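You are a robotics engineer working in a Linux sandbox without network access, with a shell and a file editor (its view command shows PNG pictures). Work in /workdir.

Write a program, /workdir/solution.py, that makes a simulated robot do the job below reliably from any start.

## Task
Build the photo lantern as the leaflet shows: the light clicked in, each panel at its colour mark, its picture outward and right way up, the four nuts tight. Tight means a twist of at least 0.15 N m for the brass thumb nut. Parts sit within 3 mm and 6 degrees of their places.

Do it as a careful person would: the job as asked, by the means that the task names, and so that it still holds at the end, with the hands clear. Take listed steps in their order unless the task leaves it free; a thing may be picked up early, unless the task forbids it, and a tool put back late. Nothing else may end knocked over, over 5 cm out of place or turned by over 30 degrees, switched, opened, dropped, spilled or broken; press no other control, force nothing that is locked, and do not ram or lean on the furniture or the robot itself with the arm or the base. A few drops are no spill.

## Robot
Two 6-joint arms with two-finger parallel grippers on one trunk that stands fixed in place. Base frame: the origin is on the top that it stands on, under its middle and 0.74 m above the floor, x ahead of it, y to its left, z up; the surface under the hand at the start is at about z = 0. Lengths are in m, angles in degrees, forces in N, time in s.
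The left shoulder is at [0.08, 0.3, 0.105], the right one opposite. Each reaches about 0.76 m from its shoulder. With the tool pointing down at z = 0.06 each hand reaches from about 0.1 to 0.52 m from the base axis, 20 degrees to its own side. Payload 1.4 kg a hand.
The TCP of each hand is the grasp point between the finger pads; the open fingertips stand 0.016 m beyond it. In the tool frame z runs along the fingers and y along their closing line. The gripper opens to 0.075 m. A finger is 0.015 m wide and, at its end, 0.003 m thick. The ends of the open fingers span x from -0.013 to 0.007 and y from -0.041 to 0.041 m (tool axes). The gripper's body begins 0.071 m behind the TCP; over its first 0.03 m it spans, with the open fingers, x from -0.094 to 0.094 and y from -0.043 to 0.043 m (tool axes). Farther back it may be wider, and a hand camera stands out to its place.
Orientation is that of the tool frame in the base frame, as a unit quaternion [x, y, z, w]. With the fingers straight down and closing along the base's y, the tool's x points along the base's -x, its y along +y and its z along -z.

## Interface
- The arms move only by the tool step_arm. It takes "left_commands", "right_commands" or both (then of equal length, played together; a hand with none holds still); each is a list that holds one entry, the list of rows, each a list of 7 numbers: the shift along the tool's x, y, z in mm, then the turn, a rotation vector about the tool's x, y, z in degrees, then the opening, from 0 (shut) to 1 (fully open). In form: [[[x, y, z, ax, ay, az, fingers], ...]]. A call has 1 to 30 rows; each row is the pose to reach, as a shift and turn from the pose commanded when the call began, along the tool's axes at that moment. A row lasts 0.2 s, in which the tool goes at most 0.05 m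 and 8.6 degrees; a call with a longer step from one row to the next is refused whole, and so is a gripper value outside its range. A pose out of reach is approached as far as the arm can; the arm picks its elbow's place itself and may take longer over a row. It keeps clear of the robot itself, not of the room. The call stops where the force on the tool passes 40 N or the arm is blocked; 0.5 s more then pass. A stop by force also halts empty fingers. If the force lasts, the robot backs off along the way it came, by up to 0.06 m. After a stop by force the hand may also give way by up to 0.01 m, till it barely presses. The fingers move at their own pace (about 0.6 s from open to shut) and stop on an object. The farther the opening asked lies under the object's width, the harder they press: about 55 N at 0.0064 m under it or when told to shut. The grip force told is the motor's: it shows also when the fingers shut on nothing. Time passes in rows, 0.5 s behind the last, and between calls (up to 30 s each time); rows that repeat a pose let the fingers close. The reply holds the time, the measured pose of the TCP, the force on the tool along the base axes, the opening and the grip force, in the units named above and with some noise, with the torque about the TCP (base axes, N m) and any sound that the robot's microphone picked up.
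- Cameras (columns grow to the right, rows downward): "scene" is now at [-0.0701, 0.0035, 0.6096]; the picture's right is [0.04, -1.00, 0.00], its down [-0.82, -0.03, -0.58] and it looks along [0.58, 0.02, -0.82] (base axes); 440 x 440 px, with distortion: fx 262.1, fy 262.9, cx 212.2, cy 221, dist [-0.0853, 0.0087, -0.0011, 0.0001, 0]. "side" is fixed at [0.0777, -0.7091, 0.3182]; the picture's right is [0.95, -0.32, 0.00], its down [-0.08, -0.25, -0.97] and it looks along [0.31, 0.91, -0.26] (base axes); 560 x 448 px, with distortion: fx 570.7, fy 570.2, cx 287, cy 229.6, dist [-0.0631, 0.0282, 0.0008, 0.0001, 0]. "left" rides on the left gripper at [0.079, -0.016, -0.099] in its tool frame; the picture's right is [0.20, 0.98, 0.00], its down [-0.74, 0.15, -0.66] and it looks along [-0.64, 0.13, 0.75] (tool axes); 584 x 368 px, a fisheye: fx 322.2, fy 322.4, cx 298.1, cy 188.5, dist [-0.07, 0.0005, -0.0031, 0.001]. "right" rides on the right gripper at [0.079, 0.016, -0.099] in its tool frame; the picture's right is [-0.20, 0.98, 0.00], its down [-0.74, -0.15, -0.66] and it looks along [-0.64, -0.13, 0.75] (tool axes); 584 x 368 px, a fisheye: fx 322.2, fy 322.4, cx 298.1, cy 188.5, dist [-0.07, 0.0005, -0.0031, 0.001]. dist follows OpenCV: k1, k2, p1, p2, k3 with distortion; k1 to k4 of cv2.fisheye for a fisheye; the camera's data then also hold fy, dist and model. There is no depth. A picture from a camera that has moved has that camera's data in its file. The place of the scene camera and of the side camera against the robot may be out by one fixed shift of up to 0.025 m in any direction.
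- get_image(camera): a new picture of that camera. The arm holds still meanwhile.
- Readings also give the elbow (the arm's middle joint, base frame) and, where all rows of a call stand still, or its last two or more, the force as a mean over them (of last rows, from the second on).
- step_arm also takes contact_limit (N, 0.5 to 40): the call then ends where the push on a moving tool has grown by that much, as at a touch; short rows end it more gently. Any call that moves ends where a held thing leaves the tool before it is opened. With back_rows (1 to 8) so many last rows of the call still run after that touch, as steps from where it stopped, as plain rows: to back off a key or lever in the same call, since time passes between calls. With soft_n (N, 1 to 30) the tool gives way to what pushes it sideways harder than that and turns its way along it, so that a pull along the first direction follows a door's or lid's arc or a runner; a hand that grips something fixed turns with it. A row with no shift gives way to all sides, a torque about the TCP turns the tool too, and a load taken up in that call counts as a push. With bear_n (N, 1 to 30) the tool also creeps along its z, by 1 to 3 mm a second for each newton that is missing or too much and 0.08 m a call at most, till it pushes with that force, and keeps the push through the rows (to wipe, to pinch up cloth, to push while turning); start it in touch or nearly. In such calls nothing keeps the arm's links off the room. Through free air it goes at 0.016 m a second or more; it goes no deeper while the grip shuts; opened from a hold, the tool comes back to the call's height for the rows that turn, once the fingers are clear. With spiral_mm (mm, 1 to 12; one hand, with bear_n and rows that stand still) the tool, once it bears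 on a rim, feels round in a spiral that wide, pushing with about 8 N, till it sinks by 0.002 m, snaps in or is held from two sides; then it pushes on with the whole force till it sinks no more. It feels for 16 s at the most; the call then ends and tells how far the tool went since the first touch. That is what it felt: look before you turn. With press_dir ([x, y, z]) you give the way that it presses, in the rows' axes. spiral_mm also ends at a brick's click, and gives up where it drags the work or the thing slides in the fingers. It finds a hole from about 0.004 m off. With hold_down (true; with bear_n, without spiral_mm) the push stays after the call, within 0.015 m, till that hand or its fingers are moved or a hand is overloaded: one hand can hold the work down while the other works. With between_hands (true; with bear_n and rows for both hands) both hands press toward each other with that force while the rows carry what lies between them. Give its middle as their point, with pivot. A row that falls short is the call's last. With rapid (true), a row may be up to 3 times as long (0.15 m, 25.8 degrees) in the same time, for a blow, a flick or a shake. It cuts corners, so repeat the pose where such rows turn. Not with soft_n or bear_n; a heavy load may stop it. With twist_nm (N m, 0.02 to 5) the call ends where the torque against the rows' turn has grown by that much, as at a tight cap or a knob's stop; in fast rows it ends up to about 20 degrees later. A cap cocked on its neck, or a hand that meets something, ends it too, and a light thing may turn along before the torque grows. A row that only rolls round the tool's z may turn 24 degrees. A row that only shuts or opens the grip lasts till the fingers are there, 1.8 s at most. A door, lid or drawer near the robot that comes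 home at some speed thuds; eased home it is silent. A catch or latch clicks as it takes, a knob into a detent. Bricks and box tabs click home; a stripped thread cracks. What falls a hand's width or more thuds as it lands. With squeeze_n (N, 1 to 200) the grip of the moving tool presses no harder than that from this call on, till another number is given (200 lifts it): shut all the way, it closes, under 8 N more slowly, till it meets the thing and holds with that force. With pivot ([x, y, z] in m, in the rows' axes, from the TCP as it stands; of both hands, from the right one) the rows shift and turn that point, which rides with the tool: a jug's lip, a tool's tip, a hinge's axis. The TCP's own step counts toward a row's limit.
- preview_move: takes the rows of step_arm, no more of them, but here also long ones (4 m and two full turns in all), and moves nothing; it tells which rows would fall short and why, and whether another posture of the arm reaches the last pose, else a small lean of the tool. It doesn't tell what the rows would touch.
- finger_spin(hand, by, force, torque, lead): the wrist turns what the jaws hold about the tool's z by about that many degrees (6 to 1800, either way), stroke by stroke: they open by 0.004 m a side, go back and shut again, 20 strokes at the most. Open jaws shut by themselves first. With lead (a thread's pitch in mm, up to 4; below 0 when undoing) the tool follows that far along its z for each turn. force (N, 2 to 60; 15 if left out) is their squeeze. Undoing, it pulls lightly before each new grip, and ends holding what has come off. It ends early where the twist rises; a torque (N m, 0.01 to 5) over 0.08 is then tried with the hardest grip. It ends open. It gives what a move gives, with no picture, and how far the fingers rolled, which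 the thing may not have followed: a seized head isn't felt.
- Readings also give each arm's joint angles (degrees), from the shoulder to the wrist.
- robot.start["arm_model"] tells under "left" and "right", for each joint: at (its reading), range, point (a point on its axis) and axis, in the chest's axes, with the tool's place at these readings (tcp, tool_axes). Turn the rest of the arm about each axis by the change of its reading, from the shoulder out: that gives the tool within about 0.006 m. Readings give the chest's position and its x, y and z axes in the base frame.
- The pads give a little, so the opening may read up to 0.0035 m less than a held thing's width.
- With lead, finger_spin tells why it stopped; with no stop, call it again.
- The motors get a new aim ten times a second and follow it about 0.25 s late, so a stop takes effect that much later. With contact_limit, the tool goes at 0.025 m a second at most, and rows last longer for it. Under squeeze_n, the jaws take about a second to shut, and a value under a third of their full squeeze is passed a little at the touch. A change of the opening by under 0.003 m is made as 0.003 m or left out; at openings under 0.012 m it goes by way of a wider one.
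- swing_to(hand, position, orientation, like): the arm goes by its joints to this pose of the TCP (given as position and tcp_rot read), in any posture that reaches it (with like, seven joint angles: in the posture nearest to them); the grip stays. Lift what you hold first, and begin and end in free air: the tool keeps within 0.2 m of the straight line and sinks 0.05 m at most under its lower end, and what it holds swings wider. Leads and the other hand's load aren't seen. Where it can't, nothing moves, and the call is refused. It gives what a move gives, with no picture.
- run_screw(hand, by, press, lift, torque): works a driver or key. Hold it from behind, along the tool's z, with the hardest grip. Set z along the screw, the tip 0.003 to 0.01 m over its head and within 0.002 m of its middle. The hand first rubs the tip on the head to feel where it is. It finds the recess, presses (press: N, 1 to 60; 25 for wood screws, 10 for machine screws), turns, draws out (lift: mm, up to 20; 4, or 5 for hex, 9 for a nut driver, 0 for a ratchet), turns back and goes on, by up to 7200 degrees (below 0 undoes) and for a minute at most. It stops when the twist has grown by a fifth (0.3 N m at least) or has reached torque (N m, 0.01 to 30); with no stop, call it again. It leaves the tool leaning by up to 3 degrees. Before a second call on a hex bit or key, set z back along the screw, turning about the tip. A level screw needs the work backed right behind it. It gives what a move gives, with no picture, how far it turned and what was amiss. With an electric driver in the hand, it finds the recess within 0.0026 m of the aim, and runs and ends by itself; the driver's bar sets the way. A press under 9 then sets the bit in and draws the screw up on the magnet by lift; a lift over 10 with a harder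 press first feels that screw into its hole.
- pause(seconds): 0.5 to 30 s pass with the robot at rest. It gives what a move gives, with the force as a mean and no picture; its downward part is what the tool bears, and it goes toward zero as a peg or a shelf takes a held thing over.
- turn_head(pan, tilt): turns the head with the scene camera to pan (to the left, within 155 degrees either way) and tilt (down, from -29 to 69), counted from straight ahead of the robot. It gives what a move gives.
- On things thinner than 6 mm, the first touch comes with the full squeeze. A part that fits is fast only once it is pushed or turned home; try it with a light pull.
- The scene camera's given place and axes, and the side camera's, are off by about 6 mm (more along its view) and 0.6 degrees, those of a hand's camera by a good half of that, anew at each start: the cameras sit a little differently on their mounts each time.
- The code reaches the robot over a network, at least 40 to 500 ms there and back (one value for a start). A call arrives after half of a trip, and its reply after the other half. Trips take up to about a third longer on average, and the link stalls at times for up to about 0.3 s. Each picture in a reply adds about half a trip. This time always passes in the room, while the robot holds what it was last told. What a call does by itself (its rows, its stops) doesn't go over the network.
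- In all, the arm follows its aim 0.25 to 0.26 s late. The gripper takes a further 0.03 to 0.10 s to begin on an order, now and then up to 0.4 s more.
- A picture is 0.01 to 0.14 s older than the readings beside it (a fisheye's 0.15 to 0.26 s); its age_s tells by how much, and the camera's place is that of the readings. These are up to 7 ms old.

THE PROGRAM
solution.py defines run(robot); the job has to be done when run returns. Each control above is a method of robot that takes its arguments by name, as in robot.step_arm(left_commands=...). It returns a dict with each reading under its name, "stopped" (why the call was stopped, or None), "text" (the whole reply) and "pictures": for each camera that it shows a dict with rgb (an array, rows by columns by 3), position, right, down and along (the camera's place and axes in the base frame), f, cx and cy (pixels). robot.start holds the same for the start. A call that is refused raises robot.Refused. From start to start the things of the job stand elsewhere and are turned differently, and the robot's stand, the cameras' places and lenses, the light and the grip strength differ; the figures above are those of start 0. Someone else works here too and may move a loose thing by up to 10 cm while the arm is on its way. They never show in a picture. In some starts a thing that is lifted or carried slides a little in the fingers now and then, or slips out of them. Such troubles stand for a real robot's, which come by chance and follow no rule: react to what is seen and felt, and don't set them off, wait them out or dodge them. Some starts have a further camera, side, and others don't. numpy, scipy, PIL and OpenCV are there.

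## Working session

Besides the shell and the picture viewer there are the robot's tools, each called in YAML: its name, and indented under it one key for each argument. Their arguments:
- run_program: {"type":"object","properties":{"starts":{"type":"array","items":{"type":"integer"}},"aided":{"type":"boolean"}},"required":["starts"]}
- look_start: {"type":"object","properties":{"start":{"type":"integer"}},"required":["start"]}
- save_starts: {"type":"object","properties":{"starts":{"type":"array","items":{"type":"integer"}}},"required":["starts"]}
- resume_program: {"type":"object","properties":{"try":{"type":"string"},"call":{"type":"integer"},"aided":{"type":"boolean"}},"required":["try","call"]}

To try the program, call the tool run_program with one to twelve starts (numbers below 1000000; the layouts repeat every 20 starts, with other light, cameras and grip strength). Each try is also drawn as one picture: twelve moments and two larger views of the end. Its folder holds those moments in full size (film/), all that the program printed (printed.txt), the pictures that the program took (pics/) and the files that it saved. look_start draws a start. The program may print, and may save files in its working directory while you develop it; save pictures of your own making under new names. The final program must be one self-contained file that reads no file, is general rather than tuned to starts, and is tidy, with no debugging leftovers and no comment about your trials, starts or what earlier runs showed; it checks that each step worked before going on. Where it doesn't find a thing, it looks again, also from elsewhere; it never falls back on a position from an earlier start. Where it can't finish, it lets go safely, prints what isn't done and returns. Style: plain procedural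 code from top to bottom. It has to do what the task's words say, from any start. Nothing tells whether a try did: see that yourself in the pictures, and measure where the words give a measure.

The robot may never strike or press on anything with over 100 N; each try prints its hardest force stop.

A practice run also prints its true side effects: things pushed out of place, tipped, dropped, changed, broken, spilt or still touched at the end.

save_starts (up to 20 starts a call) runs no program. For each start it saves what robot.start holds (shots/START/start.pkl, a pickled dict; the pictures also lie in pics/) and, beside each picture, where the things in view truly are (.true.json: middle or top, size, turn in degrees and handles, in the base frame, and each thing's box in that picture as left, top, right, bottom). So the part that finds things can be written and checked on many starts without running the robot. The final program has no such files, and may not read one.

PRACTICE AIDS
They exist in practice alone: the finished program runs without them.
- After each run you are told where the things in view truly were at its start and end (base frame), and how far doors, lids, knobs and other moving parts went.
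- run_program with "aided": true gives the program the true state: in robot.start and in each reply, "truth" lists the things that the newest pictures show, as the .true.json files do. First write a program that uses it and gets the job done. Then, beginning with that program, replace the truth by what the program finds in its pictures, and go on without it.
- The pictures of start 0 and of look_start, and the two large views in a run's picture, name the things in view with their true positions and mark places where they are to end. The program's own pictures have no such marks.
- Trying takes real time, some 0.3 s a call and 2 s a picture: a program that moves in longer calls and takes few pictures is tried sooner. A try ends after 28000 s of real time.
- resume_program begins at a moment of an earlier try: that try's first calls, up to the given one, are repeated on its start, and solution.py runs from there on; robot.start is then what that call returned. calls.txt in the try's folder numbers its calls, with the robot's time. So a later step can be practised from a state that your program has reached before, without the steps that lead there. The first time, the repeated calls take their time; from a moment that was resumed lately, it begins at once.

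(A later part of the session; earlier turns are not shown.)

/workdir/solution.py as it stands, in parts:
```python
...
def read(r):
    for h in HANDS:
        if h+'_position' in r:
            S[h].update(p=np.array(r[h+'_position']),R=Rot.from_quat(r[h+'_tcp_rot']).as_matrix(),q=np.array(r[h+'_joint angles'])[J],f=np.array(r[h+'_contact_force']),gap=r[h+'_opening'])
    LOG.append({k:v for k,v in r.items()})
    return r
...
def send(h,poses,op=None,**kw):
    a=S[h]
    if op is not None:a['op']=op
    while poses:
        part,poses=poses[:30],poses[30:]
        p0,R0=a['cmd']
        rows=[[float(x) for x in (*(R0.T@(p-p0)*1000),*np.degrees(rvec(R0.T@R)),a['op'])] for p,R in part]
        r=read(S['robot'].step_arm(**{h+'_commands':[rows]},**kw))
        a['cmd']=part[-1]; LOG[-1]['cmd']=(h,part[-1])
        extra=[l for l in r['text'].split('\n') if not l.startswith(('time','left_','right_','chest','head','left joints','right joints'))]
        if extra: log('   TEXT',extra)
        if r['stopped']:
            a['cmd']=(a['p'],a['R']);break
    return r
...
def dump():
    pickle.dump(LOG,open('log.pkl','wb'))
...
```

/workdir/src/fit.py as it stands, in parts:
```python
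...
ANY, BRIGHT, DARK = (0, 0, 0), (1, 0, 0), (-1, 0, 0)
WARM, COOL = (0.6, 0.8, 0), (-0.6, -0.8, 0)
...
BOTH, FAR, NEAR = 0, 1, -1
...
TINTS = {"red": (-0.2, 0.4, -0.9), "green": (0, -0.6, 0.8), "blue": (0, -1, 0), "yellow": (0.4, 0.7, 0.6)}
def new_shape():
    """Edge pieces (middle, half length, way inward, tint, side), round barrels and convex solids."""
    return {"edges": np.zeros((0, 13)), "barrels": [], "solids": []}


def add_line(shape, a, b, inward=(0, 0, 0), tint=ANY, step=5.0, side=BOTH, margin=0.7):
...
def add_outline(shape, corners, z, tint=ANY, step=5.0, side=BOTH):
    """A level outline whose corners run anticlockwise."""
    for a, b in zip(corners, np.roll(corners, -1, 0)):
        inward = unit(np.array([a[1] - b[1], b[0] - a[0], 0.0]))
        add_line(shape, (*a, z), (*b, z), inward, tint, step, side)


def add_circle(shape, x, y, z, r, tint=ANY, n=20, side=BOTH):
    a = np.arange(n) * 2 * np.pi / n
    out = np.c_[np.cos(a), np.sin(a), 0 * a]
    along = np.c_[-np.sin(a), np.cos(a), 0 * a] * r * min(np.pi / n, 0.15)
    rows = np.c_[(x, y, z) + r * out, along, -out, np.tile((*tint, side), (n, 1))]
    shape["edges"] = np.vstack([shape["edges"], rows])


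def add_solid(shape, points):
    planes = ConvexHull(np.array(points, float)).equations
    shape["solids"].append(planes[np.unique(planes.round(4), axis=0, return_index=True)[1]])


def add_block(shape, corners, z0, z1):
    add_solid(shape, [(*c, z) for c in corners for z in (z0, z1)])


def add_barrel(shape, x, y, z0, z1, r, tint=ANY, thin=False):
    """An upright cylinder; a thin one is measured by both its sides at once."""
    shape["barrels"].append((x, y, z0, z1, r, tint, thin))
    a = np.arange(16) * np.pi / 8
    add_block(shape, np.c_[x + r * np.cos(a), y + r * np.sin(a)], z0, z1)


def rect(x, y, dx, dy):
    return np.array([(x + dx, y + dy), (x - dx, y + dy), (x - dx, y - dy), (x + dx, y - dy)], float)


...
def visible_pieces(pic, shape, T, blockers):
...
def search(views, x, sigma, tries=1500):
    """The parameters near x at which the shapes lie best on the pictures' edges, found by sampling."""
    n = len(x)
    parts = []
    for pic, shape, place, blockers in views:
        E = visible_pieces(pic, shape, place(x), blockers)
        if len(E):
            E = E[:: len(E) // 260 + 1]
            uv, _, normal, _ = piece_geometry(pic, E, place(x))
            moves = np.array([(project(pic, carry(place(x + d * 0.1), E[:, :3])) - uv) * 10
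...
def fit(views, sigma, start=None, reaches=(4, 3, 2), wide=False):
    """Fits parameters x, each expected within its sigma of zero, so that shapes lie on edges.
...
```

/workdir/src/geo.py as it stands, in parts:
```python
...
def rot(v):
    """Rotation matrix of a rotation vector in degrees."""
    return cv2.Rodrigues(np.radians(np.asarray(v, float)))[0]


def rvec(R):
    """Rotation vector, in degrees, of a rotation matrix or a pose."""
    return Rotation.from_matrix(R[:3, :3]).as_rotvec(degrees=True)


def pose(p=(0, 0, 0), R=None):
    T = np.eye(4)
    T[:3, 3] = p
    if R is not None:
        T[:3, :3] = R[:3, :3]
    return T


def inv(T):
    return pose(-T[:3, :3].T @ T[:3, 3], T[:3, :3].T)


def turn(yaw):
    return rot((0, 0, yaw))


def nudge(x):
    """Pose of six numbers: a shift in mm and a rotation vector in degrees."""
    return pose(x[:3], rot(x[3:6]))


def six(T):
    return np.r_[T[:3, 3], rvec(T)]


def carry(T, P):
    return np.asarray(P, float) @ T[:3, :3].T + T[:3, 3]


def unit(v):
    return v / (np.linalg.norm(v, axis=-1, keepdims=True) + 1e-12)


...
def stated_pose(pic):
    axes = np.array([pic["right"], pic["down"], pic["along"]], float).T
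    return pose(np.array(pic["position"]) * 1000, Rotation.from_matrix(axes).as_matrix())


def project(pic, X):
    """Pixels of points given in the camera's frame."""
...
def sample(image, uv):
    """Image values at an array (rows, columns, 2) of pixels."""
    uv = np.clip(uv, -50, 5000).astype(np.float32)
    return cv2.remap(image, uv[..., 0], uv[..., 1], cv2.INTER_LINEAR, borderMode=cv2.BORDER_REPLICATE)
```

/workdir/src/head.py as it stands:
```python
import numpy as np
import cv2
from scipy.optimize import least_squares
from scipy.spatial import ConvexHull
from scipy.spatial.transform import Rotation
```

```bash
cd /workdir; cat > src/shapes.py <<'E'
# ---------------------------------------------------------------- the kit and the gripper

SIDES = {"green": 0, "blue": 90, "red": 180, "yellow": 270}
RODS = rect(0, 0, 45, 45)
PINS = rect(93, 185, 31, 35)
STANDS = rect(59, -206, 33, 54)
MAT_TOP, BASE_TOP, ROD_TOP = 10.0, 25.3, 126.0
POST_HEIGHT, PANEL_HEIGHT, NUT_HEIGHT = 91.0, 88.0, 17.0


def board_shape():
    shape = new_shape()
    add_outline(shape, rect(22.2, 0, 132.7, 317.5), MAT_TOP, DARK, 15)
    add_outline(shape, rect(0, 0, 67.9, 67.9), 17.9, DARK, 7, FAR)
    add_outline(shape, rect(0, 0, 67.9, 67.9), MAT_TOP, DARK, 7, NEAR)
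    add_block(shape, rect(0, 0, 67.9, 67.9), MAT_TOP, 17.9)
    return shape


def base_shape():
    shape = new_shape()
    for colour, yaw in SIDES.items():
        add_outline(shape, rect(55.4, 0, 5.45, 23.9) @ turn(yaw)[:2, :2].T, 26.3, TINTS[colour])
    add_outline(shape, rect(0, 0, 59.55, 59.55), BASE_TOP, WARM, 7, FAR)
    add_block(shape, rect(0, 0, 59.55, 59.55), MAT_TOP, BASE_TOP - 0.5)
    add_circle(shape, 0, 0, 29.25, 26.15, COOL, 24, FAR)
    add_circle(shape, 0, 0, BASE_TOP, 26.15, COOL, 24, NEAR)
    add_circle(shape, 0, 0, 29.25, 22.2, WARM, 24, NEAR)
    add_circle(shape, 0, 0, BASE_TOP, 22.2, WARM, 24, FAR)
    for x, y in RODS:
        add_barrel(shape, x, y, BASE_TOP, 112, 2, thin=True)
        add_barrel(shape, x, y, 112, 124, 2, thin=True)
    return shape


def post_shape():
    """Its origin is the middle of its foot."""
    shape = new_shape()
    quarter = np.array([(10.1, 2.15), (10.1, 10.1), (2.15, 10.1), (2.15, 6.15), (-2.15, 6.15), (-2.15, 10.1)])
    for yaw in (0, 90, 180, 270):
        corners = quarter @ turn(yaw)[:2, :2].T
        for a, b in zip(corners, corners[1:]):
            inward = unit(np.array([a[1] - b[1], b[0] - a[0], 0]))
            add_line(shape, (*a, POST_HEIGHT), (*b, POST_HEIGHT), inward, BRIGHT, 3)
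    add_circle(shape, 0, 0, POST_HEIGHT, 2.8, DARK, 8)
    add_block(shape, rect(0, 0, 10, 10), 0, POST_HEIGHT)
    return shape


def panel_shape(colour):
    """Its origin is the middle of its lower edge; its picture faces along x."""
    shape = new_shape()
    add_block(shape, rect(0, 0, 1.5, 38.5), 0, PANEL_HEIGHT)
    return shape


def finger_shape():
    """In the tool's axes, with the pad at y = 0 and the finger on the side of positive y."""
    shape = new_shape()
    add_solid(shape, [(x, y, z) for z, half, deep in ((17, 8, 4), (-50, 27, 30), (-72, 27, 30))
                      for x in (-half, half) for y in (-1, deep)])
    return shape


def wrist_shape():
    shape = new_shape()
    add_block(shape, rect(0, 0, 32, 55), -105, -66)
    add_block(shape, rect(0, 0, 36, 36), -230, -105)
    return shape


E
cat > src/arm.py <<'E'
# ---------------------------------------------------------------- the arms

HANDS = ("left", "right")
JOINTS = [0, 1, 3, 4, 5, 6]
BACKLASH = np.array([0.13, 0.02, 0.01, 0.01, 0.06, 0.02])
FLEX = np.array([0, 0.06, 0.14, 0.1, 0.54, 0.49])
FRICTION = np.array([0.18, 0.4, 0.45, 0.35, 0.2, 0.25])
OPEN = 75.0

arms = {}
link = {}


class Failed(Exception):
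    """A step that could not be done."""


def read_pose(reply, hand):
    return pose(np.array(reply[hand + "_position"]) * 1000, Rotation.from_quat(reply[hand + "_tcp_rot"]).as_matrix())


def set_up_arms(robot):
    link["robot"] = robot
    start = robot.start
    for hand in HANDS:
        model = start["arm_model"][hand]
        home = pose(read_pose(start, hand)[:3, 3], Rotation.from_matrix(np.array(model["tool_axes"]).T).as_matrix())
        at = np.array(model["at"])[JOINTS]
        arms[hand] = {
            "at": at, "home": home, "limits": np.array(model["range"])[JOINTS],
            "points": (np.array(model["point"])[JOINTS] - model["tcp"]) * 1000 + home[:3, 3],
            "axes": unit(np.array(model["axis"])[JOINTS]),
            "mount": inv(home) @ stated_pose(start["pictures"][hand]),
            "q": at.copy(), "aim": at.copy(), "goal": at.copy(), "play": np.zeros(6), "seen_from": home,
            "lag": np.array([-FRICTION, FRICTION]), "jaws": OPEN, "gap": start[hand + "_opening"] * 1000}


def chain(hand, q):
    """The tool's pose in the robot's frame at joint angles q, with the joints' points and axes."""
    arm = arms[hand]
    R, shift, points, axes = np.eye(3), np.zeros(3), [], []
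    for point, axis, angle in zip(arm["points"], arm["axes"], q - arm["at"]):
        points.append(R @ point + shift)
        axes.append(R @ axis)
        R = R @ rot(axis * angle)
        shift = points[-1] - R @ point
    return pose(shift, R) @ arm["home"], np.array(points), np.array(axes)


def jacobian(hand, q):
    """Shift of the tool (mm) and its turn (degrees) for each degree of each joint."""
    T, points, axes = chain(hand, q)
    return np.vstack([np.radians(np.cross(axes, T[:3, 3] - points)).T, axes.T])


def solve(hand, forward, T, q):
    """Joint angles near q at which forward(q) is T, and their margin to the joints' ends."""
    q = np.array(q, float)
    weight = np.array([1, 1, 1, 3, 3, 3])
    for _ in range(40):
        now = forward(q)
        miss = np.r_[T[:3, 3] - now[:3, 3], rvec(T @ inv(now))] * weight
        if np.abs(miss).max() < 0.01:
            limits = arms[hand]["limits"]
            return q, np.minimum(q - limits[:, 0], limits[:, 1] - q).min()
        J = jacobian(hand, q) * weight[:, None]
        step = np.linalg.solve(J.T @ J + 1e-3 * np.eye(6), J.T @ miss)
        q += step * min(1, 25 / np.abs(step).max())
    return q, -180.0


def note_joints(hand, T, guess):
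    arm = arms[hand]
    q = solve(hand, lambda q: chain(hand, q)[0], T, guess)[0]
    arm["play"] = np.clip(arm["play"] - (q - arm["q"]), -BACKLASH, BACKLASH)
    arm["q"] = q


def note_reply(reply):
    for hand in HANDS:
        note_joints(hand, read_pose(reply, hand), np.array(reply[hand + "_joint angles"])[JOINTS])
        arms[hand]["gap"] = reply[hand + "_opening"] * 1000
        arms[hand]["force"] = np.array(reply[hand + "_contact_force"])
    link["reply"] = reply
    return reply


def play(hand, aims, jaws=None, **options):
    """Sends joint aims as rows, with one opening (mm) or one for each row; tells why it stopped, if so."""
    arm = arms[hand]
    jaws = np.broadcast_to(arm["jaws"] if jaws is None else jaws, len(aims))
    for first in range(0, len(aims), 30):
        back = inv(chain(hand, arm["aim"])[0])
        rows = [[*map(float, six(back @ chain(hand, q)[0])), float(np.clip(gap / OPEN, 0, 1))]
                for q, gap in zip(aims[first:first + 30], jaws[first:first + 30])]
        reply = note_reply(link["robot"].step_arm(**{hand + "_commands": [rows]}, **options))
        arm["aim"], arm["jaws"] = np.array(aims[first + len(rows) - 1]), jaws[first + len(rows) - 1]
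        log_reply(hand, reply)  #DBG
        if reply["stopped"] or "out of reach" in reply["text"]:
            arm["aim"], arm["goal"] = arm["q"].copy(), arm["q"].copy()
            return reply["stopped"] or "out of reach"
    return None


def follow(hand, path, jaws=None, free=True, **options):
    """Takes the joints along a path, leading each by what its friction holds it back."""
    arm = arms[hand]
    before = arm["q"].copy()
    last = before if free else arm["goal"]
    lead = arm["aim"] - last
    ways, aims = np.zeros(6), []
    for q in path:
        ways = np.where(np.abs(q - last) > 0.025, np.sign(q - last), ways)
        lead = np.where(ways > 0, arm["lag"][1], np.where(ways < 0, arm["lag"][0], lead))
        aims.append(np.clip(q + lead, arm["limits"][:, 0] + 0.3, arm["limits"][:, 1] - 0.3))
        last = q
    arm["goal"] = np.array(path[-1])
    stopped = play(hand, aims, jaws, **options)
    if free and not stopped:
        for j in np.nonzero(ways)[0]:
            side = int(ways[j] > 0)
            change = arm["aim"][j] - arm["q"][j] - arm["lag"][side, j]
            if abs(arm["q"][j] - before[j]) < 1.0 or abs(change) < 0.4:
                arm["lag"][side, j] += np.clip(change, -0.3, 0.3) * 0.85
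    return stopped


E
cat > src/est.py <<'E'
# ---------------------------------------------------------------- what is known of arms and things

# One Gaussian holds the kit's place, each arm's errors and every part's pose, six numbers to a block.
belief = {"x": np.zeros(0), "P": np.zeros((0, 0)), "blocks": {}}
things = {}
FINGER, WRIST = finger_shape(), wrist_shape()
DRIFT = np.array([0.4, 0.4, 0.4, 0.12, 0.12, 0.12])


def reset_block(name, sigma):
    """Gives a block (a new one if need be) the value zero and this spread or covariance."""
    if name not in belief["blocks"]:
        n = len(belief["x"])
        belief["blocks"][name] = slice(n, n + 6)
        belief["x"] = np.pad(belief["x"], (0, 6))
        belief["P"] = np.pad(belief["P"], (0, 6))
    block = belief["blocks"][name]
    belief["x"][block] = 0
    belief["P"][block, :] = 0
    belief["P"][:, block] = 0
    loosen(name, sigma)


def loosen(name, sigma):
    block = belief["blocks"][name]
    belief["P"][block, block] += np.diag(np.square(sigma)) if np.ndim(sigma) == 1 else sigma


def value(name, x=None):
    return (belief["x"] if x is None else x)[belief["blocks"][name]]


def spread(name):
    return np.sqrt(np.diag(belief["P"])[belief["blocks"][name]])


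def set_up_belief(kit):
    link["kit"] = kit
    reset_block("kit", (15, 15, 0.5, 0.1, 0.1, 2))
    for hand in HANDS:
        reset_block(hand + " mount", (4, 3, 5, 0.4, 0.4, 0.4))
        reset_block(hand + " joints", (0.7, 0.7, 0.7, 3.5, 3, 3))
        reset_block(hand + " foot", (3, 3, 3, 0.4, 0.8, 0.4))
        reset_block(hand + " drift", DRIFT)


def tool_at(hand, q, x=None, play_of=None):
    """Where the tool truly is, in the kit's frame, when the joints read q."""
    arm = arms[hand]
    T, points, axes = chain(hand, q)
    centres = np.array([(points[1] + points[2]) / 2, (points[2] + points[3]) / 2, points[4], carry(T, (0, 0, -100))])
    weights = np.array([1.2, 1.0, 0.6, 0.8]) * 9.81e-3
    load = np.zeros(6)
    for j in range(1, 6):
        lever = weights[min(j - 1, 3):] @ (centres[min(j - 1, 3):] - points[j])
        load[j] = axes[j, 1] * lever[0] - axes[j, 0] * lever[1]
    offsets = value(hand + " joints", x)
    slack = arm["play"] if play_of is None else play_of
    true = chain(hand, q + offsets + slack + FLEX * load)[0]
    true[:3, 3] += arm["home"][:3, 3] - chain(hand, arm["at"] + offsets)[0][:3, 3]
    kit = link["kit"] @ nudge(value("kit", x))
    return nudge(value(hand + " foot", x)) @ inv(kit) @ true @ nudge(value(hand + " drift", x))


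def tool(hand, x=None):
    return tool_at(hand, arms[hand]["q"], x)


def camera(hand, x=None):
    mount = arms[hand]["mount"]
    error = value(hand + " mount", x)
    return tool(hand, x) @ pose(mount[:3, 3] + error[:3], rot(error[3:]) @ mount[:3, :3])


def put(name, T, sigma, hand=None, shape=None, middle=None):
    """Sets a thing's pose: in the kit's frame, or in the frame of the tool that holds it."""
    thing = things.setdefault(name, {"middle": np.zeros(3)})
    thing.update(pose=T, hand=hand)
    if shape is not None:
        thing["shape"] = shape
    if middle is not None:
        thing["middle"] = np.array(middle, float)
    reset_block(name, sigma)


def in_holder(name, x=None):
    thing = things[name]
    return thing["pose"] @ pose(thing["middle"]) @ nudge(value(name, x)) @ pose(-thing["middle"])


def place_of(name, x=None):
    hand = things[name]["hand"]
    return tool(hand, x) @ in_holder(name, x) if hand else in_holder(name, x)


def gripper_parts(hand):
    T, half = tool(hand), arms[hand]["gap"] / 2
    return [(FINGER, T @ pose((0, half, 0))), (FINGER, T @ pose((0, -half, 0), turn(180))), (WRIST, T)]


def blockers_for(hand, name):
    """Everything but the named thing that can stand in a camera's way, posed in that camera."""
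    parts = gripper_parts("left") + gripper_parts("right")
    parts += [(thing["shape"], place_of(other)) for other, thing in things.items() if other != name]
    back = inv(camera(hand))
    return [(shape, back @ T) for shape, T in parts]


def look(hand):
    """A picture of a hand's camera; the unmodelled part of the arm's error fades with the way gone."""
    pic = dict(link["robot"].get_image(camera=hand)["pictures"][hand], hand=hand)
    arm = arms[hand]
    note_joints(hand, stated_pose(pic) @ inv(arm["mount"]), arm["q"])
    now = chain(hand, arm["q"])[0]
    gone = six(inv(arm["seen_from"]) @ now)
    arm["seen_from"] = now
    keep = np.exp(-0.03 - np.linalg.norm(gone[:3]) / 150 - np.linalg.norm(gone[3:]) / 50)
    block = belief["blocks"][hand + " drift"]
    belief["x"][block] *= keep
    belief["P"][block, :] *= keep
    belief["P"][:, block] *= keep
    loosen(hand + " drift", DRIFT * np.sqrt(1 - keep ** 2))
    log_pic(pic)  #DBG
    return pic


def linearise(measure, names):
    """The slope of measure(x) over the named blocks."""
    x = belief["x"]
    first = measure(x)
    H = np.zeros((len(first), len(x)))
    for name in names:
        for k in range(len(x))[belief["blocks"][name]]:
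            moved = x.copy()
            moved[k] += 0.01
            H[:, k] = (measure(moved) - first) / 0.01
    return H


def condition(H, S, change, after):
    """Takes in that a measure with slope H and covariance S is now known to differ by change, within after."""
    gain = belief["P"] @ H.T @ np.linalg.inv(S)
    belief["x"] = belief["x"] + gain @ change
    P = belief["P"] - gain @ (S - after) @ gain.T
    belief["P"] = (P + P.T) / 2


def blocks_between(hand, name):
    names = [hand + " mount", name]
    holder = things[name]["hand"]
    if holder != hand:
        names += ["kit"] + [h + part for h in (hand, holder) if h for part in (" joints", " foot", " drift")]
    return names


def sight(pic, name, least=0.45, fewest=10):
    """Fits a thing to a hand's picture and, where enough of its edges are found, takes that in."""
    hand, thing = pic["hand"], things[name]
    middle = pose(thing["middle"])
    T = inv(camera(hand)) @ place_of(name) @ middle
    blockers = blockers_for(hand, name)
    if len(visible_pieces(pic, thing["shape"], T @ inv(middle), blockers)) < fewest:
        return 0.0
    H = linearise(lambda x: six(inv(T) @ inv(camera(hand, x)) @ place_of(name, x) @ middle),
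                  blocks_between(hand, name))
    S = H @ belief["P"] @ H.T + np.diag([0.08, 0.08, 0.08, 0.06, 0.06, 0.06]) ** 2
    L = np.linalg.cholesky(S)
    view = (pic, thing["shape"], lambda z: T @ nudge(L @ z) @ inv(middle), blockers)
    z, cov, share, count = fit([view], np.ones(6), wide=True)
    good = share >= least and count >= fewest and z @ z < 45
    log_sight(pic, name, view, z, L, share, count, good)  #DBG
    if not good:
        return 0.0
    condition(H, S, L @ z, L @ cov @ L.T)
    return share


# ---------------------------------------------------------------- moves in the kit's frame

def facing(yaw, lean=0.0, spin=0.0):
    """Fingers leaning from straight down toward the bearing yaw, then turned by spin about themselves."""
    return turn(yaw) @ rot((0, -lean, 0)) @ turn(spin) @ rot((0, 180, 0))


def reach(hand, T, near=None):
    """Joint readings that put the tool at T, and their margin to the joints' ends."""
    near = arms[hand]["q"] if near is None else near
    error = inv(chain(hand, near)[0]) @ link["kit"] @ tool_at(hand, near)
    q, margin = solve(hand, lambda q: chain(hand, q)[0], link["kit"] @ T @ inv(error), near)
    if margin < -20:
        return q, margin
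    return solve(hand, lambda q: tool_at(hand, q), T, q)


def need(hand, T, near=None):
    q, margin = reach(hand, T, near)
    if margin < 0.3:
        raise Failed("a pose is out of the %s arm's reach" % hand)
    return q


def joint_path(hand, q0, q1, pace=1.0):
    ends = six(inv(chain(hand, q0)[0]) @ chain(hand, q1)[0])
    n = int(max(np.linalg.norm(ends[:3]) / 28, np.linalg.norm(ends[3:]) / 6.5, np.abs(q1 - q0).max() / 6) / pace) + 1
    while True:
        path = [q0 + (q1 - q0) * k / n for k in range(n + 1)]
        poses = [chain(hand, q)[0] for q in path]
        steps = np.array([six(inv(a) @ b) for a, b in zip(poses, poses[1:])])
        if np.linalg.norm(steps[:, :3], axis=1).max() < 38 and np.linalg.norm(steps[:, 3:], axis=1).max() < 7:
            return path[1:]
        n += 1


def straight_path(hand, T, step=20.0, start=None):
    q = arms[hand]["goal"] if start is None else start
    T0 = tool_at(hand, q)
    shift, spin = T[:3, 3] - T0[:3, 3], rvec(T @ inv(T0))
    n = int(max(np.linalg.norm(shift) / step, np.linalg.norm(spin) / 6)) + 1
    path = []
    for k in range(1, n + 1):
        q = need(hand, pose(T0[:3, 3] + shift * k / n, rot(spin * k / n) @ T0[:3, :3]), q)
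        path.append(q)
    return path


def sweep(hand, T, jaws=None):
    """To T by the joints, through free air."""
    path = joint_path(hand, arms[hand]["goal"], need(hand, T))
    return follow(hand, path + path[-1:], jaws)


def settle(hand, T, within=0.35, tip=(0, 0, 0)):
    """Corrects, in free air, what friction has left, till the point tip of the tool is within so much of its place."""
    for _ in range(6):
        now = tool(hand)
        miss = np.linalg.norm(carry(now, tip) - carry(T, tip))
        log("   settle", hand, round(miss, 2), rvec(now @ inv(T)))  #DBG
        if miss < within and np.linalg.norm(rvec(now @ inv(T))) < max(0.4, within):
            return
        follow(hand, straight_path(hand, T, start=arms[hand]["q"]))


E
cat > src/dbg.py <<'E'
import pickle, os, time
np.set_printoptions(suppress=True, linewidth=220, precision=2)
DBG = {"calls": [], "pics": 0, "sights": []}
def log(*a):
    with open(DBG.get("logfile", "log.txt"), "a") as f: print(f"[{len(DBG['calls'])+DBG.get('first',0)}]", *a, file=f)
def log_reply(hand, reply):
    extra = [l for l in reply["text"].split("\n") if not l.startswith(("time", "left_", "right_", "chest", "head", "left joints", "right joints"))]
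    if extra: log("   TEXT", extra)
def log_pic(pic):
    pic["n"] = len(DBG["calls"]) + DBG.get("first", 0)
def log_sight(pic, name, view, z, L, share, count, good):
    log("   sight", pic["hand"], name, "ok" if good else "BAD", f"{share:.2f} {count} z2={z@z:.1f}", L @ z)
    if "hook" in DBG: DBG["hook"](pic, name, view, z, good)
def truth(word):
    for c in DBG["calls"][::-1]:
        if c[2].get("truth"): return [o for o in c[2]["truth"] if word in o["name"]]
    return [o for o in link["robot"].start.get("truth", []) if word in o["name"]]
class Recorder:
    def __init__(s, robot): s.r = robot; s.start = robot.start; s.Refused = robot.Refused
    def __getattr__(s, k):
        def call(**kw):
            r = getattr(s.r, k)(**kw); DBG["calls"].append((k, kw, r)); return r
        return call
def checkpoint(tag):
    if "hook" in DBG: return
    pickle.dump(dict(arms=arms, belief=belief, things=things, link={k: v for k, v in link.items() if k not in ("robot", "reply")}, n=len(DBG["calls"]) + DBG.get("first", 0)), open(f"cp_{tag}.pkl", "wb"))
    log("CHECKPOINT", tag)
def restore(robot, path):
    c = pickle.load(open(path, "rb")); arms.update(c["arms"]); belief.update(c["belief"]); things.update(c["things"]); link.update(c["link"]); link["robot"] = robot; DBG["first"] = c["n"]
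def run(robot):
    rec = Recorder(robot)
    try: main(rec)
    except BaseException:
        import traceback; log(traceback.format_exc()); print(traceback.format_exc()[-600:])
    finally:
        if "hook" not in DBG: pickle.dump((dict(robot.start), DBG["calls"]), open("log.pkl", "wb"))
E
cat > src/find.py <<'E'
# ---------------------------------------------------------------- finding the kit

def colour_masks(pic):
    """Where a picture shows each of the four colours of the marks and panels."""
    hue, saturation, light = cv2.split(cv2.cvtColor(pic["rgb"], cv2.COLOR_RGB2HSV).astype(int))
    masks = {"green": (hue > 38) & (hue < 88) & (saturation > 70),
             "blue": (hue > 98) & (hue < 130) & (saturation > 70),
             "red": ((hue < 6) | (hue > 170)) & (saturation > 140),
             "yellow": (hue > 18) & (hue < 33) & (saturation > 165)}
    return {colour: (mask & (light > 25)).astype(np.float32) for colour, mask in masks.items()}


def mark_score(masks, pixels_of):
    """How well the four colour marks match, where pixels_of gives the pixels of a point of the base."""
    total = 0
    for colour, yaw in SIDES.items():
        mask = cv2.GaussianBlur(masks[colour], (0, 0), 1.2)
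        on = sum(sample(mask, pixels_of(turn(yaw) @ (55.4, y, 26))) for y in np.linspace(-18, 18, 5)) / 5
        off = sum(sample(mask, pixels_of(turn(yaw) @ (x, y, 26))) for x in (36, 76) for y in (-10, 10)) / 4
        total = total + np.sqrt(np.maximum(on - off, 0))
    return total


def kit_in_scene(pic):
    """The base's pose in the robot's frame, roughly, from the head's camera; None if it isn't seen."""
    back, masks = inv(stated_pose(pic)), colour_masks(pic)
    grid = np.stack([*np.meshgrid(np.arange(120, 560, 4.0), np.arange(-300, 300, 4.0))], -1)
    grid = np.dstack([grid, 0 * grid[..., 0]])
    best = (1.6, None)
    for yaw in range(-42, 43, 6):
        score = mark_score(masks, lambda p: project(pic, carry(back, grid + turn(yaw) @ p)))
        if score.max() > best[0]:
            best = (score.max(), pose(grid.reshape(-1, 3)[score.argmax()], turn(yaw)))
    log("kit in scene", best[0], None if best[1] is None else six(best[1]))  #DBG
    return best[1]


def spot_base(pic):
    """Takes in where the colour marks lie in a hand's picture, however far from where they were expected."""
    hand = pic["hand"]
    shifts = np.stack(np.meshgrid(np.arange(-110, 111, 2.0), np.arange(-110, 111, 2.0)), -1)
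    T = inv(camera(hand))
    score = mark_score(colour_masks(pic), lambda p: project(pic, carry(T, p)) + shifts)
    log("spot", hand, score.max(), shifts.reshape(-1, 2)[score.argmax()])  #DBG
    if score.max() < 1.8:
        return False
    found = project(pic, carry(T, (0, 0, 26))) + shifts.reshape(-1, 2)[score.argmax()]
    for noise in (20.0, 5.0):
        def pixel(x):
            return project(pic, carry(inv(camera(hand, x)), (0, 0, 26)))
        H = linearise(pixel, blocks_between(hand, "base"))
        condition(H, H @ belief["P"] @ H.T + noise ** 2 * np.eye(2), found - pixel(belief["x"]), np.zeros((2, 2)))
    return True


def bearing(hand, point):
    """Bearing of a point of the kit's frame from an arm's foot."""
    foot = carry(inv(link["kit"] @ nudge(value("kit"))), arms[hand]["points"][0])
    return np.degrees(np.arctan2(point[1] - foot[1], point[0] - foot[0]))


def view_pose(hand, target, R, distance, below=14.0):
    """Tool pose with the axes R whose camera sees target at this distance, so many degrees clear of its axis."""
    mount = arms[hand]["mount"]
    way = rot((below, 0, 0)) @ (0, 0, 1)
    return pose(np.array(target, float) - R @ carry(mount, way * distance), R)


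def rest_pose(hand):
    foot = carry(inv(link["kit"]), arms[hand]["points"][0])
    return pose((foot[0] + 250, foot[1], 205), facing(0, 20))


def sight_fixed(pic):
    shares = [sight(pic, name) for name in ("base", "board")]
    return shares[0]


def calibrate(hand):
    """Learns an arm's errors from several views of the base."""
    side = 1 if hand == "left" else -1
    ahead = bearing(hand, (0, 0))
    good = 0
    for yaw, lean, spin, distance in ((0, 20, 0, 300), (10, 30, -45, 290), (-10, 30, 50, 290), (5, 14, 0, 250)):
        T = view_pose(hand, (0, 0, 26), facing(ahead + yaw * side, lean, spin * side), distance, 20)
        T[2, 3] = max(T[2, 3], 185)
        if reach(hand, T)[1] < 1:
            log("skip view", T[:3, 3])  #DBG
            continue
        sweep(hand, T)
        pic = look(hand)
        if good or spot_base(pic):
            good += sight_fixed(pic) > 0
    log("calibrated", hand, good, *[value(hand + k) for k in (" mount", " joints", " foot")], value("kit"))  #DBG
    if good < 2:
        raise Failed("the base wasn't found with the %s hand's camera" % hand)


def find_kit(robot):
    set_up_arms(robot)
    kit = kit_in_scene(robot.start["pictures"]["scene"])
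    set_up_belief(kit)
    put("base", pose(), np.full(6, 0.01), shape=base_shape(), middle=(0, 0, 50))
    put("board", pose(), (0.3, 0.3, 0.1, 0.03, 0.03, 0.1), shape=board_shape())
    for k, pin in enumerate(PINS):
        put("post %d" % k, pose((*pin, MAT_TOP)), (0.7, 0.7, 0.2, 0.4, 0.4, 3), shape=post_shape(), middle=(0, 0, 45))
    for k, stand in enumerate(STANDS):
        put("panel %d" % k, pose((*stand, MAT_TOP), turn(180)), (1, 2, 0.2, 0.3, 2, 2), shape=panel_shape("red"),
            middle=(0, 0, 30))
    for hand in HANDS:
        now = tool(hand)
        follow(hand, straight_path(hand, pose(now[:3, 3] + (-6, 0, 45), rot((0, -12, 0)) @ now[:3, :3])))
        sweep(hand, rest_pose(hand))
    for hand in HANDS:
        calibrate(hand)
        sweep(hand, rest_pose(hand))


E
cat > src/exp3.py <<'E'
def main(robot):
    find_kit(robot)
    checkpoint('kit')
    rng=np.random.default_rng(0)
    h='left'
    T=pose((-45,45,215),facing(0,30))
    sweep(h,T)
    for k in range(6):
        T=pose(T[:3,3]+rng.normal(0,1.2,3),rot(rng.normal(0,0.7,3))@T[:3,:3])
        log('target');settle(h,T,0.2,(40,0,70))
        if k<2:
            q=arms[h]['q'].copy();note_reply(robot.pause(seconds=5));log('creep',arms[h]['q']-q)
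    log('lag',arms[h]['lag'])
    # gripper pictures
    for jaws in (75,20):
      for yaw,lean,spin in ((-45,15,-100),(-45,15,-45),(-45,15,0),(-45,15,45),(-45,15,95),(-45,50,0),(-45,50,60)):
        if jaws==20 and spin not in (-45,45):continue
        T=pose((-70,100,190),facing(yaw,lean,spin))
        if reach('left',T)[1]<1:log('skip',spin);continue
        sweep('left',T,jaws)
        V=view_pose('right',(-80,100,215),facing(75,40),230,16)
        log('view',V[:3,3],reach('right',V)[1])
        if reach('right',V)[1]>1:sweep('right',V,75)
        sight_fixed(look('left'));pic=look('right');sight_fixed(pic)
        DBG.setdefault('g',[]).append((pic['n'],inv(camera('right'))@tool('left'),arms['left']['gap'],inv(tool('left'))@camera('left')))
    pickle.dump(DBG['g'],open('g.pkl','wb'))
    sweep('left',rest_pose('left'),75);sweep('right',rest_pose('right'))
    out=[]
    B=np.array([333,30,0])
    for h,tg in (('left',(274,211,28)),('left',(469,67,23)),('left',(425,215,60)),('right',(286,-185,19)),('right',(205,-65,11)),('right',(390,-176,50))):
        tg=np.array(tg)-B
        for yaw,lean,d in ((0,15,150),(-60,25,150),(60,25,150)):
            T=view_pose(h,tg,facing(bearing(h,tg)+yaw*0.3,lean,yaw),d,12)
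            low=150 if tg[0]>0 else 75
            T=view_pose(h,tg,T[:3,:3],d+max(0,low-T[2,3])*1.4,12)
            if reach(h,T)[1]<1:log('skip',tg,yaw);continue
            up=T.copy();up[2,3]=max(up[2,3],170)
            sweep(h,up);follow(h,straight_path(h,T)+[need(h,T)]);pic=look(h);sight_fixed(pic);out.append((pic['n'],h,camera(h),tool(h)));follow(h,straight_path(h,up))
        sweep(h,rest_pose(h))
    pickle.dump(out,open('o.pkl','wb'))
E
cat > mk.sh <<'E'
#!/bin/bash
# mk.sh file... : dev build
cd /workdir; cat src/head.py src/geo.py src/fit.py src/shapes.py src/arm.py src/est.py src/find.py $(ls src/steps.py 2>/dev/null) src/dbg.py "$@" > solution.py
E
chmod +x mk.sh; ./mk.sh src/exp3.py
cat > fake.py <<'E'
"""dry run of solution.py on an ideal arm with static pictures (checks reach and syntax)"""
import sys,pickle,numpy as np,os
g={};exec(compile(open('/workdir/solution.py').read(),'solution.py','exec'),g)
st=pickle.load(open(f'/workdir/shots/{sys.argv[1]}/start.pkl','rb'))
os.makedirs('/tmp/fake',exist_ok=True);os.chdir('/tmp/fake');open('log.txt','w')
class R:
    start=st;Refused=ValueError
    def __init__(s): s.T={h:g['read_pose'](st,h) for h in g['HANDS']};s.op={h:.075 for h in s.T};s.t=0
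    def rep(s):
        r=dict(stopped=None,text='',time=s.t)
        for h in s.T:
            q=g['solve'](h,lambda q:g['chain'](h,q)[0],s.T[h],g['arms'][h]['q'])[0]
            r.update({h+'_position':s.T[h][:3,3]/1000,h+'_tcp_rot':g['Rotation'].from_matrix(s.T[h][:3,:3]).as_quat(),h+'_joint angles':np.insert(q,2,0),h+'_opening':s.op[h],h+'_contact_force':[0,0,0]})
        return r
    def pause(s,**k):return s.rep()
    def step_arm(s,**k):
        for h in s.T:
            if h+'_commands' in k:
                rows=np.array(k[h+'_commands'][0]);s.t+=len(rows)*.2+.5;s.T[h]=s.T[h]@g['nudge'](rows[-1]);s.op[h]=rows[-1,6]*.075
        return s.rep()
    def get_image(s,camera):
        p=dict(st['pictures'][camera]);C=s.T[camera]@g['arms'][camera]['mount']
        p.update(position=C[:3,3]/1000,right=C[:3,0],down=C[:3,1],along=C[:3,2]);return dict(pictures={camera:p})
g['spot_base']=lambda p:True;g['sight']=lambda *a,**k:1.0
r=R();g['run'](r);print(r.t);print(''.join(l for l in open('log.txt') if 'settle' not in l)[-2500:])
E
OMP_NUM_THREADS=1 python3 fake.py 0
```

```text
223.49999999999994
   TEXT ['']
[22] CHECKPOINT kit
[23]    TEXT ['']
[23] target
[24]    TEXT ['']
[25]    TEXT ['']
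[26] creep [0. 0. 0. 0. 0. 0.]
[26] target
[27]    TEXT ['']
[28]    TEXT ['']
[29] creep [0. 0. 0. 0. 0. 0.]
[29] target
[30]    TEXT ['']
[31]    TEXT ['']
[31] target
[32]    TEXT ['']
[33]    TEXT ['']
[34]    TEXT ['']
[34] target
[35]    TEXT ['']
[36]    TEXT ['']
[36] target
[37]    TEXT ['']
[38]    TEXT ['']
[39]    TEXT ['']
[39] lag [[-0.   -0.04  0.03 -0.01 -0.03 -0.04]
 [-0.   -0.02  0.45 -0.01 -0.03 -0.04]]
[40]    TEXT ['']
[40] view [-103.3    21.43  287.91] 17.521811929437902
[41]    TEXT ['']
[44]    TEXT ['']
[44] view [-103.3    21.43  287.91] 17.5224667272078
[45]    TEXT ['']
[48]    TEXT ['']
[48] view [-103.3    21.43  287.91] 17.52172094923482
[49]    TEXT ['']
[52]    TEXT ['']
[52] view [-103.3    21.43  287.91] 17.520347064318827
[53]    TEXT ['']
[56]    TEXT ['']
[56] view [-103.3    21.43  287.91] 17.520344102351984
[57]    TEXT ['']
[60]    TEXT ['']
[60] view [-103.3    21.43  287.91] 17.520344102351984
[61]    TEXT ['']
[64]    TEXT ['']
[64] view [-103.3    21.43  287.91] 17.520344102351984
[65]    TEXT ['']
[68]    TEXT ['']
[68] view [-103.3    21.43  287.91] 17.520344102351984
[69]    TEXT ['']
[72]    TEXT ['']
[72] view [-103.3    21.43  287.91] 17.520344102351984
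[73]    TEXT ['']
[76]    TEXT ['']
[77]    TEXT ['']
[78]    TEXT ['']
[79]    TEXT ['']
[81]    TEXT ['']
[82]    TEXT ['']
[83]    TEXT ['']
[85]    TEXT ['']
[86]    TEXT ['']
[87]    TEXT ['']
[89]    TEXT ['']
[90]    TEXT ['']
[91]    TEXT ['']
[92]    TEXT ['']
[94]    TEXT ['']
[95]    TEXT ['']
[96]    TEXT ['']
[98]    TEXT ['']
[99]    TEXT ['']
[100]    TEXT ['']
[102]    TEXT ['']
[103]    TEXT ['']
[104]    TEXT ['']
[105]    TEXT ['']
[107]    TEXT ['']
[108]    TEXT ['']
[109]    TEXT ['']
[111]    TEXT ['']
[112]    TEXT ['']
[113]    TEXT ['']
[115]    TEXT ['']
[116]    TEXT ['']
[117]    TEXT ['']
[118]    TEXT ['']
[120]    TEXT ['']
[121]    TEXT ['']
[122]    TEXT ['']
[124]    TEXT ['']
[125]    TEXT ['']
[126]    TEXT ['']
[128]    TEXT ['']
[129]    TEXT ['']
[130]    TEXT ['']
[131]    TEXT ['']
[133]    TEXT ['']
[134]    TEXT ['']
[135]    TEXT ['']
[137]    TEXT ['']
[138]    TEXT ['']
[139]    TEXT ['']
[141]    TEXT ['']
[142]    TEXT ['']
[143]    TEXT ['']
[144]    TEXT ['']
[146]    TEXT ['']
[147]    TEXT ['']
[148]    TEXT ['']
[150]    TEXT ['']
[151]    TEXT ['']
[152]    TEXT ['']
[154]    TEXT ['']
[155]    TEXT ['']
```

```bash
cd /workdir; sed -i 's/facing(75,40),230,16)/facing(80,45),290,14)/' src/exp3.py; sed -i 's/if not l.startswith(("time"/if l and not l.startswith(("time"/' src/dbg.py; sed -i 's/\[-2500:\]/[-int(sys.argv[2]) if len(sys.argv)>2 else -1200:]/' fake.py; ./mk.sh src/exp3.py; OMP_NUM_THREADS=1 python3 fake.py 0 200
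```

```text
223.09999999999994
 -43.34  291.91] 22.352464250089355
[64] view [-114.51  -43.34  291.91] 22.352380131985527
[68] view [-114.51  -43.34  291.91] 22.352291102969673
[72] view [-114.51  -43.34  291.91] 22.35229083149393
```

run_program:
  starts: [0]
  aided: true

```text
start 0: the program ran to its end; ended at 310 s after 177 calls; force stops 0; side effects: none; picture: runs/006_start0/film.png
truly, at the start (base frame, m): lantern post middle [0.457, 0.18, 0.056], turned -90.0 degrees; red lantern panel middle [0.425, -0.23, 0.054], turned -90.0 degrees; lantern post middle [0.395, 0.18, 0.056], turned -90.0 degrees; yellow lantern panel middle [0.359, -0.122, 0.054], turned -90.0 degrees; lantern post middle [0.457, 0.25, 0.056], turned -90.0 degrees; green lantern panel middle [0.359, -0.23, 0.054], turned -90.0 degrees; lantern post middle [0.395, 0.25, 0.056], turned -90.0 degrees; blue lantern panel middle [0.425, -0.122, 0.054], turned -90.0 degrees; lantern roof middle [0.274, 0.211, 0.028], turned -46.0 degrees; lantern puck light middle [0.469, 0.067, 0.023], turned -5.0 degrees; brass thumb nut middle [0.205, -0.065, 0.011], turned 93.0 degrees; brass thumb nut middle [0.226, -0.124, 0.019], turned -26.0 degrees; brass thumb nut middle [0.286, -0.185, 0.019], turned 178.0 degrees; brass thumb nut middle [0.267, -0.254, 0.019], turned -90.0 degrees; lantern base middle [0.333, 0.03, 0.068], turned -90.0 degrees; lantern kit board middle [0.355, 0.03, 0.013], turned -90.0 degrees
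truly, at the end (base frame, m): lantern post middle [0.457, 0.18, 0.056], turned -90.0 degrees; red lantern panel middle [0.425, -0.23, 0.054], turned -90.0 degrees; lantern post middle [0.395, 0.18, 0.056], turned -90.0 degrees; yellow lantern panel middle [0.359, -0.122, 0.054], turned -90.0 degrees; lantern post middle [0.457, 0.25, 0.056], turned -90.0 degrees; green lantern panel middle [0.359, -0.23, 0.054], turned -90.0 degrees; lantern post middle [0.395, 0.25, 0.056], turned -90.0 degrees; blue lantern panel middle [0.425, -0.122, 0.054], turned -90.0 degrees; lantern roof middle [0.274, 0.211, 0.028], turned -46.0 degrees; lantern puck light middle [0.469, 0.067, 0.023], turned -5.0 degrees; brass thumb nut middle [0.205, -0.065, 0.011], turned 93.0 degrees; brass thumb nut middle [0.226, -0.124, 0.019], turned -26.0 degrees; brass thumb nut middle [0.286, -0.185, 0.019], turned 178.0 degrees; brass thumb nut middle [0.267, -0.254, 0.019], turned -90.0 degrees; lantern base middle [0.333, 0.03, 0.068], turned -90.0 degrees; orange club t-shirt middle [0.315, -0.584, 0.033], its own corners (two of the hem, then the upper outer ends) [[0.249, -0.587, 0.002], [0.306, -0.589, 0.001], [0.343, -0.683, 0.001], [0.258, -0.506, 0.006]], the middle of its top edge [0.397, -0.59, 0.002], 20% lying open
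```

```bash
cd /workdir; cut -c1-200 $(ls -d runs/*_start0 | tail -1)/log.txt | head -75
```

```text
[0] kit in scene 3.1937459 [356.  32.   0.   0.   0.   0.]
[6] spot left 3.546517 [-30.   8.]
[6]    sight left base ok 0.88 230 z2=2.8 [-6.61  3.75  5.53 -0.43 -3.55  1.  ]
[6]    sight left board ok 0.67 77 z2=4.7 [0.09 0.61 0.98 0.23 0.11 0.13]
[8]    sight left base ok 0.92 239 z2=13.0 [ 0.07 -5.14  7.36 -1.   -0.15  0.25]
[8]    sight left board ok 0.84 53 z2=1.5 [-0.44  0.28  0.16  0.14  0.1  -0.  ]
[10]    sight left base ok 0.88 226 z2=3.7 [-0.53  3.03 -1.66  0.21  0.11  0.17]
[10]    sight left board ok 0.84 66 z2=1.9 [-0.32  0.23  0.21  0.06 -0.01  0.06]
[12]    sight left base ok 0.89 218 z2=2.1 [-0.8  -0.2   0.11 -0.01  0.1   0.05]
[12]    sight left board ok 0.67 65 z2=0.9 [-0.08  0.17  0.07  0.01  0.04  0.04]
[12] calibrated left 4 [-2.47 -4.02  2.37  0.27  0.09  0.21] [-0.75 -0.55  0.48  5.33 -1.35 -0.13] [ 0.33  0.85  3.2   0.3  -0.48 -0.03] [-23.04  -1.56  -0.06  -0.02   0.01   0.4 ]
[15] spot right 3.9785562 [20. -8.]
[15]    sight right base ok 0.91 233 z2=2.1 [ 2.8   2.34 -5.95 -0.23  1.48  0.02]
[15]    sight right board ok 0.64 65 z2=0.5 [-0.2  -0.18  0.15 -0.09  0.07 -0.05]
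[17]    sight right base ok 0.91 231 z2=0.7 [-0.15 -0.39 -0.37 -0.22 -0.1  -0.08]
[17]    sight right board ok 0.77 56 z2=0.5 [-0.11 -0.05  0.05  0.01 -0.02 -0.05]
[19]    sight right base ok 0.91 231 z2=0.8 [-0.17  0.28 -0.11  0.   -0.14  0.11]
[19]    sight right board ok 0.79 63 z2=1.0 [-0.17 -0.17  0.12 -0.02  0.02 -0.07]
[21]    sight right base ok 0.92 227 z2=1.3 [0.38 0.63 0.25 0.11 0.07 0.  ]
[21]    sight right board ok 0.78 75 z2=0.6 [-0.1  -0.09  0.05  0.01  0.06  0.02]
[21] calibrated right 4 [ 1.86 -1.34 -1.96  0.24 -0.22  0.07] [ 0.45 -0.1  -0.4   0.45  3.79  0.65] [ 0.03 -1.08  2.28 -0.   -0.37  0.14] [-23.01  -0.43  -0.13  -0.01   0.01   0.14]
[22] CHECKPOINT kit
[23] target
[23]    settle left 0.74 [-0.28  0.49 -0.02]
[24]    settle left 0.93 [ 0.07 -0.01 -0.21]
[25]    settle left 1.76 [ 0.27  0.1  -0.04]
[26]    settle left 0.92 [0.1  0.06 0.05]
[27]    settle left 1.54 [-0.13 -0.1   0.04]
[28]    settle left 1.17 [-0.07 -0.05  0.07]
[30] creep [ 0.03 -0.04  0.08 -0.03  0.01  0.03]
[30] target
[30]    settle left 3.06 [ 1.04  0.41 -0.29]
[31]    settle left 1.17 [-0.18  0.01 -0.14]
[32]    settle left 1.27 [0.23 0.08 0.07]
[33]    settle left 0.85 [-0.08  0.01  0.02]
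[34]    settle left 1.87 [0.13 0.23 0.08]
[35]    settle left 1.76 [0.16 0.1  0.1 ]
[37] creep [-0.    0.06 -0.16  0.09 -0.   -0.  ]
[37] target
[37]    settle left 3.27 [0.7  0.45 0.38]
[38]    settle left 1.1 [0.42 0.17 0.4 ]
[39]    settle left 1.67 [ 0.34 -0.08  0.17]
[40]    settle left 2.17 [-0.27 -0.42  0.13]
[41]    settle left 2.05 [-0.34  0.33 -0.46]
[42]    settle left 2.27 [ 0.02  0.41 -0.26]
[43] target
[43]    settle left 2.62 [-0.89  0.63 -0.18]
[44]    settle left 1.03 [0.01 0.25 0.17]
[45]    settle left 2.41 [-0.15 -0.48  0.07]
[46]    settle left 0.42 [-0.11  0.02 -0.08]
[47]    settle left 1.21 [ 0.24  0.23 -0.14]
[48]    settle left 0.75 [-0.05 -0.13  0.23]
[49] target
[49]    settle left 2.04 [0.59 0.15 0.  ]
[50]    settle left 1.18 [ 0.16  0.03 -0.23]
[51]    settle left 1.15 [ 0.01  0.02 -0.07]
[52]    settle left 0.89 [-0.13 -0.06  0.23]
[53]    settle left 0.76 [-0.01  0.    0.11]
[54]    settle left 1.2 [-0.12 -0.12 -0.05]
[55] target
[55]    settle left 1.08 [-0.24 -0.05 -0.25]
[56]    settle left 0.91 [-0.2   0.07 -0.36]
[57]    settle left 1.16 [-0.31  0.1  -0.1 ]
[58]    settle left 0.6 [ 0.17 -0.23  0.41]
[59]    settle left 0.72 [ 0.19 -0.26 -0.14]
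[60]    settle left 0.96 [-0.16  0.19 -0.21]
[61] lag [[-0.04 -0.23 -0.44 -0.31 -0.   -0.1 ]
 [-0.07  0.39  0.27  0.29  0.21  0.11]]
[62] view [-114.51  -43.34  291.91] 22.596964443259026
[64]    sight left base ok 0.90 232 z2=7.0 [ 2.52  1.57  0.32  0.24 -0.17  0.38]
[64]    sight left board ok 0.81 73 z2=0.6 [-0.01 -0.15 -0.04 -0.07 -0.03  0.04]
[65]    sight right base ok 0.92 22 z2=0.2 [ 0.57  0.38  0.39  0.02 -0.09 -0.05]
[65]    sight right board ok 0.89 31 z2=3.3 [ 1.53  1.55  1.36  0.22 -0.24 -0.11]
[66] view [-114.51  -43.34  291.91] 22.653463479296178
[68]    sight left base ok 0.90 231 z2=0.4 [ 0.13 -0.07  0.27 -0.06 -0.01  0.01]
```

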